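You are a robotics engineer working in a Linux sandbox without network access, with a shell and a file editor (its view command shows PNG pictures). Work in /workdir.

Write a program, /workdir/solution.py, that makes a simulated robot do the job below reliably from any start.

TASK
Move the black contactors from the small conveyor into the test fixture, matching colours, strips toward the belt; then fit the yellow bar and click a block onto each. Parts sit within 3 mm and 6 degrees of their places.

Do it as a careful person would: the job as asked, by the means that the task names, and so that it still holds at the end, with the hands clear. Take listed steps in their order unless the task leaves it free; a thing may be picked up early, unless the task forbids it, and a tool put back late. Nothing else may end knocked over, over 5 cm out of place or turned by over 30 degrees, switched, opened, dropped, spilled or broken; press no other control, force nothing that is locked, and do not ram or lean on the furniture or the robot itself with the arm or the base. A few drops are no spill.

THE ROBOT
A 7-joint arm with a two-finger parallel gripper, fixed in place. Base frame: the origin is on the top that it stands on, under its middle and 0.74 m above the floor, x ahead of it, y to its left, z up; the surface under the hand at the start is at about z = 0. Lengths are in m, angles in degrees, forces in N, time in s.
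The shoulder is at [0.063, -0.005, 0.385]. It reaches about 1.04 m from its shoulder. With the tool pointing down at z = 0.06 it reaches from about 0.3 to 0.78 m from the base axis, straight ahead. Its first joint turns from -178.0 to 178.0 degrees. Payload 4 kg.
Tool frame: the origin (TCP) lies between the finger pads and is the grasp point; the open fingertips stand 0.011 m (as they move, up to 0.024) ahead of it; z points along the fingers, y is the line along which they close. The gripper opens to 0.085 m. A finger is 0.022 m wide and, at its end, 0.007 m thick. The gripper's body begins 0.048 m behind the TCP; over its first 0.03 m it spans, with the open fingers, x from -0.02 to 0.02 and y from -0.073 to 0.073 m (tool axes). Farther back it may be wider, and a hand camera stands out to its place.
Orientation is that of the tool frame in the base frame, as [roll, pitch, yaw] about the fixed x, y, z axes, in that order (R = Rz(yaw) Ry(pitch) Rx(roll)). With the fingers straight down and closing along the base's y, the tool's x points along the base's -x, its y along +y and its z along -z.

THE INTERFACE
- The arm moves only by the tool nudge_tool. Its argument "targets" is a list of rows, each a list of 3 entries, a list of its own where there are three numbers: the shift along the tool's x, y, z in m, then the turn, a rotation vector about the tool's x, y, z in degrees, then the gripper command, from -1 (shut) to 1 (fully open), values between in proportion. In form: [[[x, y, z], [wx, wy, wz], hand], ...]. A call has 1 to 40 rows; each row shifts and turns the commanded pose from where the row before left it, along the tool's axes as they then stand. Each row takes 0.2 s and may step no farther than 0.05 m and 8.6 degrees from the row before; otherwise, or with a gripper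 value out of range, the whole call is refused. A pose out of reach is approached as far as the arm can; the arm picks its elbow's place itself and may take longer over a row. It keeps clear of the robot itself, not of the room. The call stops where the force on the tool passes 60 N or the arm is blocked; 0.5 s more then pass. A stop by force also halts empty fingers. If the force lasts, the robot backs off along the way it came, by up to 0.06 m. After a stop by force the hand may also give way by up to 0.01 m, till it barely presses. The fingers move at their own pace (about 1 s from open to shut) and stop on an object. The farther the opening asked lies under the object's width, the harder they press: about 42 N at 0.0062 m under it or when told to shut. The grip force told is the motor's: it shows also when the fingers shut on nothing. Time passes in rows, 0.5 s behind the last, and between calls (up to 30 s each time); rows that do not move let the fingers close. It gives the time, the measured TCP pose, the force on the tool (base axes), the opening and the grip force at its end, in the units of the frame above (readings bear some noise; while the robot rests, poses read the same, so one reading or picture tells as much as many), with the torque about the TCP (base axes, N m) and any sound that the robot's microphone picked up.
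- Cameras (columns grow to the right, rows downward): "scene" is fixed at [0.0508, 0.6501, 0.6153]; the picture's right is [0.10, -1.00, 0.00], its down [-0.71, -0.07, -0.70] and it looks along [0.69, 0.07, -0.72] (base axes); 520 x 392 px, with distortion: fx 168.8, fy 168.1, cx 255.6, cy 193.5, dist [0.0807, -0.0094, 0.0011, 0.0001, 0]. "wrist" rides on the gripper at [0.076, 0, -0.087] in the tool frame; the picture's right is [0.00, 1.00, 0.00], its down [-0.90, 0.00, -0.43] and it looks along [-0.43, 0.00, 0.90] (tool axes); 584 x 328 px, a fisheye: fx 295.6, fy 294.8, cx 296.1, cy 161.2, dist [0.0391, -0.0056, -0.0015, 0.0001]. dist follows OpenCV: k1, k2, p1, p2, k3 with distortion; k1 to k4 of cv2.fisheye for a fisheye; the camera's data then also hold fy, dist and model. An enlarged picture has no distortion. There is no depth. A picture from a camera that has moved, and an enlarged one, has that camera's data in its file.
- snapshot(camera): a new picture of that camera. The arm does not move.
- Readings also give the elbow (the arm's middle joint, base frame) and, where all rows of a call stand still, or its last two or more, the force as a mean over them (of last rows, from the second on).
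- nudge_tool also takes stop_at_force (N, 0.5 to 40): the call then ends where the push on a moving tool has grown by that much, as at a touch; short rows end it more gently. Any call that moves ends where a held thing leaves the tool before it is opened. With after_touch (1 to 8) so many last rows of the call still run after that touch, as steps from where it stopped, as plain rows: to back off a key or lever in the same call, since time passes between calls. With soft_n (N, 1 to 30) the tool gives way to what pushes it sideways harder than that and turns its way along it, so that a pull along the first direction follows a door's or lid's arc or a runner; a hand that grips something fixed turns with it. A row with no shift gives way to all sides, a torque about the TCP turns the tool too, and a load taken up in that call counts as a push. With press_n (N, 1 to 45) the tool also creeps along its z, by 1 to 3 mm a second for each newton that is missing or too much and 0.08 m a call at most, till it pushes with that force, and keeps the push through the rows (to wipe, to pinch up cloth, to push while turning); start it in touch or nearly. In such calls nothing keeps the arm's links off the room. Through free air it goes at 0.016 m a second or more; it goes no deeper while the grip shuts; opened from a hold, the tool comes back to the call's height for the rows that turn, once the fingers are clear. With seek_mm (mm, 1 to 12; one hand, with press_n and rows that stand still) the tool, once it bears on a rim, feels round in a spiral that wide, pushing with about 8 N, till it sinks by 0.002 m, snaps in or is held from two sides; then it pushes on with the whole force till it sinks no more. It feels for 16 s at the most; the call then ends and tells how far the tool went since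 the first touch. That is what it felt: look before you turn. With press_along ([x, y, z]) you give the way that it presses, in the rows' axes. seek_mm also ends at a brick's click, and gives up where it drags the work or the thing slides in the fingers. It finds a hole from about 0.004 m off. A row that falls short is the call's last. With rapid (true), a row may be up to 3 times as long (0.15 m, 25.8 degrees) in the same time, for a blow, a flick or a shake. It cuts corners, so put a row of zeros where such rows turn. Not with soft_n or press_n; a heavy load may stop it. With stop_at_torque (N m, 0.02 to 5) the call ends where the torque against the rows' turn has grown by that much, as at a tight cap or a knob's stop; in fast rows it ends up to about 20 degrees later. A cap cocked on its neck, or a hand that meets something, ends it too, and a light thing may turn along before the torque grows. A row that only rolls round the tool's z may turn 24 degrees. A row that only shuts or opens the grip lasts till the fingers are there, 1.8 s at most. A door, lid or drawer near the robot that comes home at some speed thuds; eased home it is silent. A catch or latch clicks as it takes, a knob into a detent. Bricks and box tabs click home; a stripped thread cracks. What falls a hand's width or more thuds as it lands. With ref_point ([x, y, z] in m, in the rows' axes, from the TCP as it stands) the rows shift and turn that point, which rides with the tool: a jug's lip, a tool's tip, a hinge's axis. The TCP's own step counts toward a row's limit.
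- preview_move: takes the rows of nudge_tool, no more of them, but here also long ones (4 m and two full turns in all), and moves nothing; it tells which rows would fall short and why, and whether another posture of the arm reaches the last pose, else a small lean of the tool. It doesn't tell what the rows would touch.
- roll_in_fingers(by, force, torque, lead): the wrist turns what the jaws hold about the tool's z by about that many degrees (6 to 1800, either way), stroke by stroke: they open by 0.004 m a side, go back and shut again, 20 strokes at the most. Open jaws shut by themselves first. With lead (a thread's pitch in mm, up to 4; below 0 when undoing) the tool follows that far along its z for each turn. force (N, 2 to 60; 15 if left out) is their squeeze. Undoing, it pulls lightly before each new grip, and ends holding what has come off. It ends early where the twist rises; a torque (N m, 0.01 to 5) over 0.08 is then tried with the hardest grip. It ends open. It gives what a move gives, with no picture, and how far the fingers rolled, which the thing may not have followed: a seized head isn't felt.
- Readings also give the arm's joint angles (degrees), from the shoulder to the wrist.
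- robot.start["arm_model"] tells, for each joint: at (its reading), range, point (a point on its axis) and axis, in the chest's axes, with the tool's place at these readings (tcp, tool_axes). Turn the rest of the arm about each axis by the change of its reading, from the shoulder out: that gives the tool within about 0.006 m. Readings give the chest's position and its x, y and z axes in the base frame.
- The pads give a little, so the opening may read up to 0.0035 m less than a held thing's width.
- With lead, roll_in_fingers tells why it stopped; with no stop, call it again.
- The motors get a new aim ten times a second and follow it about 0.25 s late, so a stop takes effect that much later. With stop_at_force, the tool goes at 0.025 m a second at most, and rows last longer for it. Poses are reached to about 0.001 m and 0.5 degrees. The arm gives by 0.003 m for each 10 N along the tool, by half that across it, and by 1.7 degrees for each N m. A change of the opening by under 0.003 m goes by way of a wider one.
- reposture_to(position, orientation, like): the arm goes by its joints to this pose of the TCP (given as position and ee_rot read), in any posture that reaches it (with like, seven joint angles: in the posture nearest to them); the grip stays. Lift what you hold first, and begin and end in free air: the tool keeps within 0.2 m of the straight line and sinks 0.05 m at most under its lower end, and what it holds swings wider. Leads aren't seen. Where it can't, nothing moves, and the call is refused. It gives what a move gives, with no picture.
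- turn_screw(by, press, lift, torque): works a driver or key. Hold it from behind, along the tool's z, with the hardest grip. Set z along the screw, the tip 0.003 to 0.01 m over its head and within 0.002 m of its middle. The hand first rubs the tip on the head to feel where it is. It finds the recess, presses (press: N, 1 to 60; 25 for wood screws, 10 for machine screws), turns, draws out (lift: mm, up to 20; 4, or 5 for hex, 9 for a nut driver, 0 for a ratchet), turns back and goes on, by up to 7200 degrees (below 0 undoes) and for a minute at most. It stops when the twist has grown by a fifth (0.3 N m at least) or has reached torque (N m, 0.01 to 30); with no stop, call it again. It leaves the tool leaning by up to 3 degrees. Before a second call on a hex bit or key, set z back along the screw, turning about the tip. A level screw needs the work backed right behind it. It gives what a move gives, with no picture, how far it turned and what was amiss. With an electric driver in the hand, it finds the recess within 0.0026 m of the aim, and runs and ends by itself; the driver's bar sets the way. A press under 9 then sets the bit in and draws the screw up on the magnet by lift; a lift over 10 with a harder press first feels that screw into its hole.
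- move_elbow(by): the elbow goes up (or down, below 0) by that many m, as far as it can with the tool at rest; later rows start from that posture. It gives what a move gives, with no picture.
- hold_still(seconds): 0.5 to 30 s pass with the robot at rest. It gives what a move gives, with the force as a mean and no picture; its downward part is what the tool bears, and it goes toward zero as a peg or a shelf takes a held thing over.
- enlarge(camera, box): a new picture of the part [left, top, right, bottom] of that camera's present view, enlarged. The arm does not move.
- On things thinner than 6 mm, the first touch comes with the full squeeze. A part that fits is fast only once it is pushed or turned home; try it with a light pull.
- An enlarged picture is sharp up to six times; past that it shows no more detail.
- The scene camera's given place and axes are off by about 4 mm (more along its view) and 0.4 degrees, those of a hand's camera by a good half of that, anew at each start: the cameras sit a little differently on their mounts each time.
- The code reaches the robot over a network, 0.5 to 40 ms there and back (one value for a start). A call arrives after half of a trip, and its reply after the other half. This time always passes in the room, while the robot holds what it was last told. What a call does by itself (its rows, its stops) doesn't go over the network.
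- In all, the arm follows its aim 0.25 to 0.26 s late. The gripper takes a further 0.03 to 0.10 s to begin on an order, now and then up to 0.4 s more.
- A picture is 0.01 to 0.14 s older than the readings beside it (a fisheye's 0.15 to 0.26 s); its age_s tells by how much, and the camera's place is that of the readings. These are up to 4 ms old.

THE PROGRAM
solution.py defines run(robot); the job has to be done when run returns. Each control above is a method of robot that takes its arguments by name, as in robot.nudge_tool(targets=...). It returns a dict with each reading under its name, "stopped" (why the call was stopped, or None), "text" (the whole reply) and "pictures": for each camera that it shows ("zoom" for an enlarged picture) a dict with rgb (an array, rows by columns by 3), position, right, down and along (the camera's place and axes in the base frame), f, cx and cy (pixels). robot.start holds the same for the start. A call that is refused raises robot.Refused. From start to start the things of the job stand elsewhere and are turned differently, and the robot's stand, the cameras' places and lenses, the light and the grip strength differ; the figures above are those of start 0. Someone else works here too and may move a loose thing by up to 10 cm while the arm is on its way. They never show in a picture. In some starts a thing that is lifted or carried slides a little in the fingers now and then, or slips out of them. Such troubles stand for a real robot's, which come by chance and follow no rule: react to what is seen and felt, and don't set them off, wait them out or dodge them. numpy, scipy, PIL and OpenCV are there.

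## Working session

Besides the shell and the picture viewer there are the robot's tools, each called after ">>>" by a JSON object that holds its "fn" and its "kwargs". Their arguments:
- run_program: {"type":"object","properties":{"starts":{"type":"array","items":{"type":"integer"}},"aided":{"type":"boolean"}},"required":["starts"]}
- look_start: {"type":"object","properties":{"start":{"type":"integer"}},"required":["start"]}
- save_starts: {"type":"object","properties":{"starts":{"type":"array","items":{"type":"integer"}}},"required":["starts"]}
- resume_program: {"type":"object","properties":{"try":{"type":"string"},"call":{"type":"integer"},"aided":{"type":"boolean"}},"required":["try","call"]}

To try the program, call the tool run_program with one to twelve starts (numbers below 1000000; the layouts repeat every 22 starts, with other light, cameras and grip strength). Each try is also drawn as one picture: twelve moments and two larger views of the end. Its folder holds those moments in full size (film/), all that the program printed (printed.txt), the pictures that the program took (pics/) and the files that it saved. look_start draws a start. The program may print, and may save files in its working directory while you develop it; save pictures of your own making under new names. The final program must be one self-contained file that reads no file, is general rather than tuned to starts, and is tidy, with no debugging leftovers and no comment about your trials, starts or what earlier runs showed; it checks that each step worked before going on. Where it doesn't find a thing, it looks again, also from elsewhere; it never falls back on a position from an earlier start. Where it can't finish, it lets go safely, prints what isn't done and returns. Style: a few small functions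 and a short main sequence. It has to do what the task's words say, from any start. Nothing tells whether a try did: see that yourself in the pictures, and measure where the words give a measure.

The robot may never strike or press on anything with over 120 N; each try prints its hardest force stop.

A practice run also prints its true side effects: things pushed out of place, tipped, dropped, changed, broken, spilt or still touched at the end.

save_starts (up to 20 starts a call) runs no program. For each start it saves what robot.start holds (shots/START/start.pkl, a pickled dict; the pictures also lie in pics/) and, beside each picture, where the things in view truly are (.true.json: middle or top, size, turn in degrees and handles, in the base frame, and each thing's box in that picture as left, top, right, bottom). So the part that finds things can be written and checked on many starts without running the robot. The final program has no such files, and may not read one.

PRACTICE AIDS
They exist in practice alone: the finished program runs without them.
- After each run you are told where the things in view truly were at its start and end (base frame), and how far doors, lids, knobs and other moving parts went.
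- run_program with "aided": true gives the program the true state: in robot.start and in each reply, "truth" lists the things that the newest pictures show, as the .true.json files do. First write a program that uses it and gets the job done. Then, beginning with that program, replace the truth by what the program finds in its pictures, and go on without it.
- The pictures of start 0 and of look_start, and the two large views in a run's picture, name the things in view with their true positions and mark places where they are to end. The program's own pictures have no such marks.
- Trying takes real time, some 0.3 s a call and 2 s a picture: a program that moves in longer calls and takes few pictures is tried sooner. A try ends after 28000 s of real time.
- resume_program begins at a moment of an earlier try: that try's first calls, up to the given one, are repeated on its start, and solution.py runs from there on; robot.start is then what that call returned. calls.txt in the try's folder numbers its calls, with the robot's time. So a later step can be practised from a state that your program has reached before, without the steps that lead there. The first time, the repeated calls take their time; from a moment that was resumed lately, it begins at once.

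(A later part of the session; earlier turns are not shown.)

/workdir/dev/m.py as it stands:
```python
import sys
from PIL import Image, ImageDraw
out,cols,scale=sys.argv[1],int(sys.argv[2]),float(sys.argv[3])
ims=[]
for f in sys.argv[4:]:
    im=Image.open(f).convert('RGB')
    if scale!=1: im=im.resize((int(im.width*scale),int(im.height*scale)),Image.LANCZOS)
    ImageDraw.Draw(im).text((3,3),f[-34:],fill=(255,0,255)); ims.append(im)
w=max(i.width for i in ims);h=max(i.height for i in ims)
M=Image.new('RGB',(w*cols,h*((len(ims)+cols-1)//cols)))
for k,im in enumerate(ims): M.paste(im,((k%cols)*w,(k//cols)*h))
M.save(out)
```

>>> {"fn": "run_program", "kwargs": {"starts": [232,350,378,357,366,339,300,316,322,303,313,349]}}

```text
start 232: the program ran to its end; ended at 638 s after 250 calls; force stops 0; side effects: none; picture: runs/041_start232/film.png
truly, at the start (base frame, m): low volt contactor middle [0.42, 0.341, 0.091], turned -89.0 degrees; mini contactor middle [0.419, 0.433, 0.091], turned -83.0 degrees; low volt contactor middle [0.42, 0.505, 0.091], turned 91.0 degrees; mini contactor middle [0.42, 0.587, 0.091], turned -89.0 degrees; mini contactor middle [0.416, 0.68, 0.091], turned 92.0 degrees; clamping bar middle [0.141, 0.568, 0.013], turned -105.0 degrees; auxiliary block middle [0.134, 0.311, 0.012], turned -76.0 degrees; auxiliary block middle [0.171, 0.248, 0.012], turned -110.0 degrees; auxiliary block middle [0.202, 0.307, 0.012], turned -35.0 degrees; auxiliary block middle [0.359, 0.272, 0.012], turned -83.0 degrees; auxiliary block middle [0.301, 0.288, 0.012], turned -100.0 degrees
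truly, at the end (base frame, m): low volt contactor middle [0.29, 0.399, 0.041], turned -90.0 degrees; mini contactor middle [0.29, 0.538, 0.041], turned -90.0 degrees; low volt contactor middle [0.29, 0.609, 0.041], turned -90.0 degrees; mini contactor middle [0.289, 0.678, 0.041], turned -90.0 degrees; mini contactor middle [0.29, 0.468, 0.041], turned -90.0 degrees; clamping bar middle [0.268, 0.538, 0.067], turned -90.0 degrees; auxiliary block middle [0.29, 0.399, 0.079], turned -90.0 degrees; auxiliary block middle [0.289, 0.678, 0.079], turned 90.0 degrees; auxiliary block middle [0.29, 0.538, 0.079], turned -90.0 degrees; auxiliary block middle [0.29, 0.468, 0.079], turned -90.0 degrees; auxiliary block middle [0.29, 0.609, 0.079], turned -90.0 degrees; leaflet middle [0.585, 0.523, 0.243], turned -90.0 degrees
Done: loading the contactors.
Done: fitting the bar.
Trying again: a block is not where it was.
Done: clicking on the blocks.
Done: the final check.

start 350: the program ran to its end; ended at 518 s after 238 calls; force stops 0; side effects: none; picture: runs/041_start350/film.png
truly, at the start (base frame, m): low volt contactor middle [0.42, 0.341, 0.091], turned -88.0 degrees; mini contactor middle [0.42, 0.423, 0.091], turned -92.0 degrees; low volt contactor middle [0.42, 0.505, 0.091], turned 91.0 degrees; mini contactor middle [0.42, 0.576, 0.091], turned -89.0 degrees; mini contactor middle [0.42, 0.669, 0.091], turned 89.0 degrees; clamping bar middle [0.151, 0.6, 0.013], turned -84.0 degrees; auxiliary block middle [0.148, 0.3, 0.012], turned -93.0 degrees; auxiliary block middle [0.09, 0.317, 0.012], turned -64.0 degrees; auxiliary block middle [0.243, 0.275, 0.012], turned 20.0 degrees; auxiliary block middle [0.222, 0.22, 0.012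], turned -81.0 degrees; auxiliary block middle [0.39, 0.215, 0.012], turned -66.0 degrees
truly, at the end (base frame, m): low volt contactor middle [0.29, 0.398, 0.041], turned -90.0 degrees; mini contactor middle [0.29, 0.678, 0.041], turned -90.0 degrees; low volt contactor middle [0.29, 0.608, 0.041], turned -89.0 degrees; mini contactor middle [0.29, 0.468, 0.041], turned -90.0 degrees; mini contactor middle [0.29, 0.538, 0.041], turned -90.0 degrees; clamping bar middle [0.268, 0.537, 0.067], turned -90.0 degrees; auxiliary block middle [0.29, 0.538, 0.079], turned -90.0 degrees; auxiliary block middle [0.29, 0.468, 0.079], turned -90.0 degrees; auxiliary block middle [0.29, 0.608, 0.079], turned 91.0 degrees; auxiliary block middle [0.29, 0.398, 0.079], turned -90.0 degrees; auxiliary block middle [0.29, 0.678, 0.079], turned -90.0 degrees; leaflet middle [0.585, 0.521, 0.243], turned -89.0 degrees
Done: loading the contactors.
Done: fitting the bar.
Done: clicking on the blocks.
Done: the final check.

start 378: the program ran to its end; ended at 513 s after 234 calls; force stops 0; side effects: none; picture: runs/041_start378/film.png
truly, at the start (base frame, m): low volt contactor middle [0.42, 0.341, 0.091], turned -89.0 degrees; mini contactor middle [0.42, 0.423, 0.091], turned -91.0 degrees; low volt contactor middle [0.42, 0.505, 0.091], turned 91.0 degrees; mini contactor middle [0.421, 0.584, 0.091], turned -91.0 degrees; mini contactor middle [0.42, 0.669, 0.091], turned 89.0 degrees; clamping bar middle [0.188, 0.621, 0.013], turned -90.0 degrees; auxiliary block middle [0.173, 0.351, 0.012], turned -49.0 degrees; auxiliary block middle [0.207, 0.231, 0.012], turned -62.0 degrees; auxiliary block middle [0.276, 0.268, 0.012], turned -26.0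 degrees; auxiliary block middle [0.226, 0.163, 0.012], turned -110.0 degrees; auxiliary block middle [0.475, 0.222, 0.012], turned -122.0 degrees
truly, at the end (base frame, m): low volt contactor middle [0.29, 0.398, 0.041], turned -90.0 degrees; mini contactor middle [0.29, 0.469, 0.041], turned -90.0 degrees; low volt contactor middle [0.29, 0.608, 0.041], turned -90.0 degrees; mini contactor middle [0.29, 0.678, 0.041], turned -90.0 degrees; mini contactor middle [0.289, 0.538, 0.041], turned -90.0 degrees; clamping bar middle [0.268, 0.537, 0.067], turned -90.0 degrees; auxiliary block middle [0.289, 0.538, 0.079], turned -90.0 degrees; auxiliary block middle [0.29, 0.469, 0.079], turned 90.0 degrees; auxiliary block middle [0.29, 0.678, 0.079], turned 90.0 degrees; auxiliary block middle [0.29, 0.398, 0.079], turned -90.0 degrees; auxiliary block middle [0.29, 0.608, 0.079], turned -90.0 degrees; leaflet middle [0.59, 0.53, 0.243], turned -90.0 degrees
Done: loading the contactors.
Done: fitting the bar.
Done: clicking on the blocks.
Done: the final check.

start 357: the program ran to its end; ended at 528 s after 237 calls; force stops 0; side effects: none; picture: runs/041_start357/film.png
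truly, at the start (base frame, m): low volt contactor middle [0.421, 0.337, 0.091], turned -82.0 degrees; mini contactor middle [0.421, 0.423, 0.091], turned -88.0 degrees; low volt contactor middle [0.42, 0.505, 0.091], turned 91.0 degrees; mini contactor middle [0.416, 0.57, 0.091], turned -90.0 degrees; mini contactor middle [0.417, 0.701, 0.091], turned 93.0 degrees; clamping bar middle [0.149, 0.537, 0.013], turned -85.0 degrees; auxiliary block middle [0.185, 0.285, 0.012], turned -74.0 degrees; auxiliary block middle [0.211, 0.224, 0.012], turned -117.0 degrees; auxiliary block middle [0.291, 0.276, 0.012], turned -39.0 degrees; auxiliary block middle [0.364, 0.262, 0.012], turned -88.0 degrees; auxiliary block middle [0.446, 0.196, 0.012], turned -80.0 degrees
truly, at the end (base frame, m): low volt contactor middle [0.29, 0.398, 0.041], turned -90.0 degrees; mini contactor middle [0.29, 0.679, 0.041], turned -90.0 degrees; low volt contactor middle [0.289, 0.608, 0.041], turned -90.0 degrees; mini contactor middle [0.289, 0.468, 0.041], turned -90.0 degrees; mini contactor middle [0.29, 0.539, 0.041], turned -90.0 degrees; clamping bar middle [0.267, 0.538, 0.067], turned -90.0 degrees; auxiliary block middle [0.29, 0.679, 0.079], turned -90.0 degrees; auxiliary block middle [0.289, 0.468, 0.079], turned 90.0 degrees; auxiliary block middle [0.29, 0.398, 0.079], turned -90.0 degrees; auxiliary block middle [0.29, 0.539, 0.079], turned 91.0 degrees; auxiliary block middle [0.289, 0.608, 0.079], turned -90.0 degrees; leaflet middle [0.584, 0.535, 0.243], turned -90.0 degrees
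Done: loading the contactors.
Done: fitting the bar.
Done: clicking on the blocks.
Done: the final check.

start 366: the program ran to its end; ended at 490 s after 227 calls; force stops 0; side effects: none; picture: runs/041_start366/film.png
truly, at the start (base frame, m): low volt contactor middle [0.341, -0.42, 0.091], turned -179.0 degrees; mini contactor middle [0.424, -0.418, 0.091], turned 175.0 degrees; low volt contactor middle [0.506, -0.419, 0.091], turned -4.0 degrees; mini contactor middle [0.587, -0.42, 0.091], turned -179.0 degrees; mini contactor middle [0.66, -0.421, 0.091], turned 1.0 degrees; clamping bar middle [0.548, -0.161, 0.013], turned 175.0 degrees; auxiliary block middle [0.377, -0.09, 0.012], turned -171.0 degrees; auxiliary block middle [0.309, -0.131, 0.012], turned 161.0 degrees; auxiliary block middle [0.26, -0.26, 0.012], turned -95.0 degrees; auxiliary block middle [0.276, -0.205, 0.012], turned 169.0 degrees; auxiliary block middle [0.295, -0.343, 0.012], turned -160.0 degrees; contact carrier middle [-0.082, -0.365, 0.017], turned -178.0 degrees; copper coil middle [-0.082, -0.28, 0.012], turned -175.0 degrees; leaflet middle [0.518, -0.587, 0.243], turned 180.0 degrees; magnet core middle [-0.082, -0.205, 0.015], turned 176.0 degrees
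truly, at the end (base frame, m): low volt contactor middle [0.608, -0.29, 0.041], turned 180.0 degrees; mini contactor middle [0.468, -0.29, 0.041], turned 180.0 degrees; low volt contactor middle [0.398, -0.29, 0.041], turned 180.0 degrees; mini contactor middle [0.678, -0.29, 0.041], turned -180.0 degrees; mini contactor middle [0.538, -0.29, 0.041], turned 180.0 degrees; clamping bar middle [0.537, -0.268, 0.067], turned -180.0 degrees; auxiliary block middle [0.538, -0.29, 0.079], turned 0.0 degrees; auxiliary block middle [0.468, -0.29, 0.079], turned -180.0 degrees; auxiliary block middle [0.608, -0.29, 0.079], turned 180.0 degrees; auxiliary block middle [0.398, -0.29, 0.079], turned 180.0 degrees; auxiliary block middle [0.678, -0.29, 0.079], turned 180.0 degrees; leaflet middle [0.518, -0.587, 0.243], turned 180.0 degrees
Done: loading the contactors.
Done: fitting the bar.
Done: clicking on the blocks.
Done: the final check.

start 339: the program ran to its end; ended at 485 s after 227 calls; force stops 0; side effects: none; picture: runs/041_start339/film.png
truly, at the start (base frame, m): low volt contactor middle [0.424, 0.346, 0.091], turned -89.0 degrees; mini contactor middle [0.416, 0.413, 0.091], turned -91.0 degrees; low volt contactor middle [0.421, 0.522, 0.091], turned 89.0 degrees; mini contactor middle [0.42, 0.587, 0.091], turned -89.0 degrees; mini contactor middle [0.417, 0.659, 0.091], turned 91.0 degrees; clamping bar middle [0.138, 0.532, 0.013], turned -84.0 degrees; auxiliary block middle [0.157, 0.279, 0.012], turned -79.0 degrees; auxiliary block middle [0.232, 0.158, 0.012], turned -74.0 degrees; auxiliary block middle [0.241, 0.266, 0.012], turned -30.0 degrees; auxiliary block middle [0.337, 0.292, 0.012], turned -70.0 degrees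; auxiliary block middle [0.355, 0.226, 0.012], turned -78.0 degrees; contact carrier middle [0.365, -0.082, 0.017], turned -88.0 degrees; copper coil middle [0.28, -0.082, 0.012], turned -85.0 degrees; magnet core middle [0.205, -0.082, 0.015], turned -94.0 degrees; upper housing middle [0.395, -0.197, 0.018], turned -93.0 degrees; lower housing middle [0.22, -0.192, 0.023], turned -87.0 degrees
truly, at the end (base frame, m): low volt contactor middle [0.29, 0.398, 0.041], turned -90.0 degrees; mini contactor middle [0.29, 0.468, 0.041], turned -90.0 degrees; low volt contactor middle [0.29, 0.608, 0.041], turned -90.0 degrees; mini contactor middle [0.29, 0.678, 0.041], turned -90.0 degrees; mini contactor middle [0.29, 0.538, 0.041], turned -90.0 degrees; clamping bar middle [0.268, 0.538, 0.067], turned -90.0 degrees; auxiliary block middle [0.29, 0.538, 0.079], turned -90.0 degrees; auxiliary block middle [0.29, 0.468, 0.079], turned 91.0 degrees; auxiliary block middle [0.29, 0.678, 0.079], turned -90.0 degrees; auxiliary block middle [0.29, 0.398, 0.079], turned -90.0 degrees; auxiliary block middle [0.29, 0.608, 0.079], turned -90.0 degrees; leaflet middle [0.582, 0.521, 0.243], turned -91.0 degrees
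Done: loading the contactors.
Done: fitting the bar.
Done: clicking on the blocks.
Done: the final check.

start 300: the program ran to its end; ended at 971 s after 308 calls; force stops 0; side effects: none; picture: runs/041_start300/film.png
truly, at the start (base frame, m): low volt contactor middle [0.341, -0.42, 0.091], turned -179.0 degrees; mini contactor middle [0.424, -0.418, 0.091], turned 175.0 degrees; low volt contactor middle [0.506, -0.419, 0.091], turned -4.0 degrees; mini contactor middle [0.587, -0.42, 0.091], turned -179.0 degrees; mini contactor middle [0.66, -0.421, 0.091], turned 1.0 degrees; clamping bar middle [0.548, -0.161, 0.013], turned 175.0 degrees; auxiliary block middle [0.377, -0.09, 0.012], turned -171.0 degrees; auxiliary block middle [0.309, -0.131, 0.012], turned 161.0 degrees; auxiliary block middle [0.26, -0.26, 0.012], turned -95.0 degrees; auxiliary block middle [0.276, -0.205, 0.012], turned 169.0 degrees; auxiliary block middle [0.295, -0.343, 0.012], turned -160.0 degrees; leaflet middle [0.518, -0.587, 0.243], turned 180.0 degrees
truly, at the end (base frame, m): low volt contactor middle [0.608, -0.29, 0.041], turned 180.0 degrees; mini contactor middle [0.468, -0.29, 0.041], turned -180.0 degrees; low volt contactor middle [0.398, -0.29, 0.041], turned -180.0 degrees; mini contactor middle [0.678, -0.29, 0.041], turned -180.0 degrees; mini contactor middle [0.538, -0.29, 0.041], turned -180.0 degrees; clamping bar middle [0.538, -0.268, 0.067], turned 180.0 degrees; auxiliary block middle [0.538, -0.29, 0.079], turned 0.0 degrees; auxiliary block middle [0.468, -0.29, 0.079], turned -180.0 degrees; auxiliary block middle [0.608, -0.29, 0.079], turned 180.0 degrees; auxiliary block middle [0.398, -0.29, 0.079], turned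 -180.0 degrees; auxiliary block middle [0.678, -0.29, 0.079], turned -180.0 degrees; leaflet middle [0.518, -0.587, 0.243], turned 180.0 degrees
Trying again: a part slipped out of the fingers.
Trying again: a part slipped out of the fingers.
Done: loading the contactors.
Done: fitting the bar.
Done: clicking on the blocks.
Done: the final check.

start 316: the program ran to its end; ended at 524 s after 235 calls; force stops 0; side effects: none; picture: runs/041_start316/film.png
truly, at the start (base frame, m): low volt contactor middle [0.538, -0.056, 0.091], turned -134.0 degrees; mini contactor middle [0.593, -0.002, 0.091], turned -132.0 degrees; low volt contactor middle [0.657, 0.061, 0.091], turned 52.0 degrees; mini contactor middle [0.705, 0.109, 0.091], turned -135.0 degrees; mini contactor middle [0.78, 0.188, 0.091], turned 47.0 degrees; clamping bar middle [0.521, 0.293, 0.013], turned -143.0 degrees; auxiliary block middle [0.283, 0.174, 0.012], turned -103.0 degrees; auxiliary block middle [0.238, 0.083, 0.012], turned -123.0 degrees; auxiliary block middle [0.312, 0.042, 0.012], turned -48.0 degrees; auxiliary block middle [0.331, -0.047, 0.012], turned -107.0 degrees; auxiliary block middle [0.459, -0.128, 0.012], turned -126.0 degrees; leaflet middle [0.784, -0.045, 0.243], turned -135.0 degrees
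truly, at the end (base frame, m): low volt contactor middle [0.486, 0.076, 0.041], turned -135.0 degrees; mini contactor middle [0.536, 0.125, 0.041], turned -135.0 degrees; low volt contactor middle [0.635, 0.225, 0.041], turned -135.0 degrees; mini contactor middle [0.685, 0.274, 0.041], turned -135.0 degrees; mini contactor middle [0.585, 0.175, 0.041], turned -135.0 degrees; clamping bar middle [0.57, 0.191, 0.067], turned -135.0 degrees; auxiliary block middle [0.585, 0.175, 0.079], turned -135.0 degrees; auxiliary block middle [0.536, 0.125, 0.079], turned -135.0 degrees; auxiliary block middle [0.635, 0.225, 0.079], turned 45.0 degrees; auxiliary block middle [0.685, 0.274, 0.079], turned 45.0 degrees; auxiliary block middle [0.486, 0.076, 0.079], turned 45.0 degrees; leaflet middle [0.784, -0.045, 0.243], turned -135.0 degrees
Done: loading the contactors.
Done: fitting the bar.
Done: clicking on the blocks.
Done: the final check.

start 322: the program ran to its end; ended at 550 s after 238 calls; force stops 0; side effects: none; picture: runs/041_start322/film.png
truly, at the start (base frame, m): low volt contactor middle [0.341, -0.42, 0.091], turned -179.0 degrees; mini contactor middle [0.424, -0.418, 0.091], turned 175.0 degrees; low volt contactor middle [0.506, -0.419, 0.091], turned -4.0 degrees; mini contactor middle [0.587, -0.42, 0.091], turned -179.0 degrees; mini contactor middle [0.66, -0.421, 0.091], turned 1.0 degrees; clamping bar middle [0.548, -0.161, 0.013], turned 175.0 degrees; auxiliary block middle [0.377, -0.09, 0.012], turned -171.0 degrees; auxiliary block middle [0.309, -0.131, 0.012], turned 161.0 degrees; auxiliary block middle [0.26, -0.26, 0.012], turned -95.0 degrees; auxiliary block middle [0.276, -0.205, 0.012], turned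 169.0 degrees; auxiliary block middle [0.295, -0.343, 0.012], turned -160.0 degrees
truly, at the end (base frame, m): low volt contactor middle [0.608, -0.29, 0.041], turned 180.0 degrees; mini contactor middle [0.468, -0.29, 0.041], turned 180.0 degrees; low volt contactor middle [0.398, -0.29, 0.041], turned 180.0 degrees; mini contactor middle [0.678, -0.29, 0.041], turned 180.0 degrees; mini contactor middle [0.538, -0.29, 0.041], turned -180.0 degrees; clamping bar middle [0.537, -0.268, 0.067], turned 180.0 degrees; auxiliary block middle [0.678, -0.29, 0.079], turned -180.0 degrees; auxiliary block middle [0.398, -0.29, 0.079], turned -180.0 degrees; auxiliary block middle [0.468, -0.29, 0.079], turned 180.0 degrees; auxiliary block middle [0.538, -0.29, 0.079], turned -180.0 degrees; auxiliary block middle [0.608, -0.29, 0.079], turned -180.0 degrees; leaflet middle [0.518, -0.587, 0.243], turned 180.0 degrees
Done: loading the contactors.
Done: fitting the bar.
Done: clicking on the blocks.
Done: the final check.

start 303: the program ran to its end; ended at 531 s after 235 calls; force stops 0; side effects: none; picture: runs/041_start303/film.png
truly, at the start (base frame, m): low volt contactor middle [0.42, 0.341, 0.091], turned -89.0 degrees; mini contactor middle [0.418, 0.429, 0.091], turned -88.0 degrees; low volt contactor middle [0.42, 0.505, 0.091], turned 91.0 degrees; mini contactor middle [0.42, 0.578, 0.091], turned -93.0 degrees; mini contactor middle [0.42, 0.669, 0.091], turned 89.0 degrees; clamping bar middle [0.158, 0.549, 0.013], turned -105.0 degrees; auxiliary block middle [0.213, 0.29, 0.012], turned -112.0 degrees; auxiliary block middle [0.128, 0.215, 0.012], turned -82.0 degrees; auxiliary block middle [0.354, 0.28, 0.012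], turned -32.0 degrees; auxiliary block middle [0.208, 0.22, 0.012], turned -82.0 degrees; auxiliary block middle [0.306, 0.176, 0.012], turned -73.0 degrees; leaflet middle [0.582, 0.536, 0.243], turned -91.0 degrees
truly, at the end (base frame, m): low volt contactor middle [0.29, 0.398, 0.041], turned -90.0 degrees; mini contactor middle [0.29, 0.678, 0.041], turned -90.0 degrees; low volt contactor middle [0.289, 0.609, 0.041], turned -90.0 degrees; mini contactor middle [0.29, 0.468, 0.041], turned -90.0 degrees; mini contactor middle [0.29, 0.539, 0.041], turned -90.0 degrees; clamping bar middle [0.268, 0.538, 0.067], turned -90.0 degrees; auxiliary block middle [0.29, 0.398, 0.079], turned -90.0 degrees; auxiliary block middle [0.289, 0.609, 0.079], turned 90.0 degrees; auxiliary block middle [0.29, 0.678, 0.079], turned 90.0 degrees; auxiliary block middle [0.29, 0.468, 0.079], turned 91.0 degrees; auxiliary block middle [0.29, 0.539, 0.079], turned -90.0 degrees; leaflet middle [0.582, 0.536, 0.243], turned -91.0 degrees
Done: loading the contactors.
Done: fitting the bar.
Done: clicking on the blocks.
Done: the final check.

start 313: the program ran to its end; ended at 595 s after 248 calls; force stops 0; side effects: none; picture: runs/041_start313/film.png
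truly, at the start (base frame, m): low volt contactor middle [0.421, 0.337, 0.091], turned -82.0 degrees; mini contactor middle [0.421, 0.423, 0.091], turned -88.0 degrees; low volt contactor middle [0.42, 0.505, 0.091], turned 91.0 degrees; mini contactor middle [0.416, 0.57, 0.091], turned -90.0 degrees; mini contactor middle [0.417, 0.701, 0.091], turned 93.0 degrees; clamping bar middle [0.149, 0.537, 0.013], turned -85.0 degrees; auxiliary block middle [0.185, 0.285, 0.012], turned -74.0 degrees; auxiliary block middle [0.211, 0.224, 0.012], turned -117.0 degrees; auxiliary block middle [0.291, 0.276, 0.012], turned -39.0 degrees; auxiliary block middle [0.364, 0.262, 0.012], turned -88.0 degrees; auxiliary block middle [0.446, 0.196, 0.012], turned -80.0 degrees; contact carrier middle [0.365, -0.082, 0.017], turned -88.0 degrees; copper coil middle [0.28, -0.082, 0.012], turned -85.0 degrees
truly, at the end (base frame, m): low volt contactor middle [0.29, 0.398, 0.041], turned -90.0 degrees; mini contactor middle [0.29, 0.468, 0.041], turned -90.0 degrees; low volt contactor middle [0.289, 0.608, 0.041], turned -90.0 degrees; mini contactor middle [0.289, 0.678, 0.041], turned -90.0 degrees; mini contactor middle [0.29, 0.538, 0.041], turned -90.0 degrees; clamping bar middle [0.267, 0.538, 0.067], turned -90.0 degrees; auxiliary block middle [0.289, 0.678, 0.079], turned -90.0 degrees; auxiliary block middle [0.29, 0.398, 0.079], turned 90.0 degrees; auxiliary block middle [0.29, 0.468, 0.079], turned -90.0 degrees; auxiliary block middle [0.29, 0.538, 0.079], turned 90.0 degrees; auxiliary block middle [0.289, 0.608, 0.079], turned -90.0 degrees; leaflet middle [0.584, 0.535, 0.243], turned -90.0 degrees
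Done: loading the contactors.
Done: fitting the bar.
Done: clicking on the blocks.
Done: the final check.

start 349: the program ran to its end; ended at 502 s after 230 calls; force stops 0; side effects: none; picture: runs/041_start349/film.png
truly, at the start (base frame, m): low volt contactor middle [0.538, -0.056, 0.091], turned -134.0 degrees; mini contactor middle [0.596, 0.002, 0.091], turned -137.0 degrees; low volt contactor middle [0.667, 0.078, 0.091], turned 43.0 degrees; mini contactor middle [0.717, 0.122, 0.091], turned -135.0 degrees; mini contactor middle [0.766, 0.178, 0.091], turned 45.0 degrees; clamping bar middle [0.468, 0.273, 0.013], turned -124.0 degrees; auxiliary block middle [0.32, 0.066, 0.012], turned -149.0 degrees; auxiliary block middle [0.265, 0.139, 0.012], turned -180.0 degrees; auxiliary block middle [0.438, -0.044, 0.012], turned -33.0 degrees; auxiliary block middle [0.345, -0.046, 0.012], turned -155.0 degrees; auxiliary block middle [0.402, -0.122, 0.012], turned -169.0 degrees; leaflet middle [0.784, -0.045, 0.243], turned -135.0 degrees
truly, at the end (base frame, m): low volt contactor middle [0.487, 0.076, 0.041], turned -135.0 degrees; mini contactor middle [0.536, 0.126, 0.041], turned -135.0 degrees; low volt contactor middle [0.636, 0.225, 0.041], turned -135.0 degrees; mini contactor middle [0.685, 0.274, 0.041], turned -135.0 degrees; mini contactor middle [0.585, 0.175, 0.041], turned -135.0 degrees; clamping bar middle [0.57, 0.191, 0.067], turned -135.0 degrees; auxiliary block middle [0.536, 0.126, 0.079], turned 45.0 degrees; auxiliary block middle [0.636, 0.225, 0.079], turned -135.0 degrees; auxiliary block middle [0.487, 0.076, 0.079], turned 45.0 degrees; auxiliary block middle [0.585, 0.175, 0.079],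 turned -135.0 degrees; auxiliary block middle [0.685, 0.274, 0.079], turned -135.0 degrees; leaflet middle [0.784, -0.045, 0.243], turned -135.0 degrees
Done: loading the contactors.
Done: fitting the bar.
Done: clicking on the blocks.
Done: the final check.
```

```bash
cd /workdir && cp solution.py dev/solution_041.py; python3 - <<'P'
for k in (313,300):
    L=[l.split() for l in open(f'runs/041_start{k}/calls.txt')]
    t=[float(l[1]) for l in L]
    print(k,[(L[i][0],t[i],round(t[i]-t[i-1])) for i in range(1,len(L)) if t[i]-t[i-1]>13])
P
ls runs/041_start313/pics/*.png | xargs -n1 basename | sed 's/.png//;s/_zoom/z/;s/_wrist/w/' | tr '\n' ' '; echo; ls runs/041_start300/pics/*.png | xargs -n1 basename | sed 's/.png//;s/_zoom/z/;s/_wrist/w/' | tr '\n' ' '
```

```text
313 [('157', 381.6, 17), ('164', 408.6, 17)]
300 [('87', 233.2, 37), ('93', 285.3, 38), ('99', 335.3, 36), ('105', 385.7, 36), ('111', 436.9, 37), ('117', 488.8, 38), ('159', 626.1, 36), ('165', 676.5, 36)]
000_scene 000w 001w 004w 007w 010w 014w 017w 021w 024w 026z 029z 032z 034z 037z 040z 041z 042z 045z 046z 047z 050z 051z 054z 055z 058z 059z 061z 062z 065z 066z 067z 069z 072z 074z 075z 078z 085z 093z 096z 103z 109z 112z 119z 125z 128z 135z 141z 144z 151z 157z 160w 161z 163w 164z 166w 167z 169w 170z 173w 174z 176z 183z 192z 194w 195z 198z 204z 213z 220z 228z 234z 242z 248z 256z 262z 269w 270z 273w 274z 276w 277z 279w 280z 282w 283z 285w 286z 
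000_scene 000w 001w 005w 008z 010z 013z 015z 018z 021z 022z 023z 026z 027z 028z 031z 032z 035z 036z 039z 040z 041z 042z 045z 047z 048z 049z 053z 061z 068z 071z 078z 085z 088z 097w 098z 100w 101z 104z 106z 109z 112z 114z 117z 120z 122z 124z 127z 129z 131z 134z 136z 138z 141z 143z 145z 148z 159w 160z 162z 168z 175z 177z 183w 184z 186z 189z 191z 194z 196z 198z 201z 207z 213z 215z 222z 228z 230w 231z 233w 234z 236w 237z 240w 241z 243w 244z 246z 252z 258z 260w 261z 264z 270z 277z 283z 291z 297z 305z 311z 318z 324z 332w 333z 335w 336z 338w 339z 341w 342z 344w 345z 347w 348z 
```

```bash
cd /workdir/runs && A=041_start313/pics; B=041_start300/pics; python3 /workdir/dev/m.py /workdir/dev/tmp_m.png 4 0.45 $A/001_wrist.png $A/010_wrist.png $A/017_wrist.png $A/021_wrist.png $B/098_zoom.png $B/101_zoom.png $B/148_zoom.png $B/162_zoom.png $B/184_zoom.png $B/186_zoom.png $B/201_zoom.png $B/207_zoom.png
```

```text
(no output)
```

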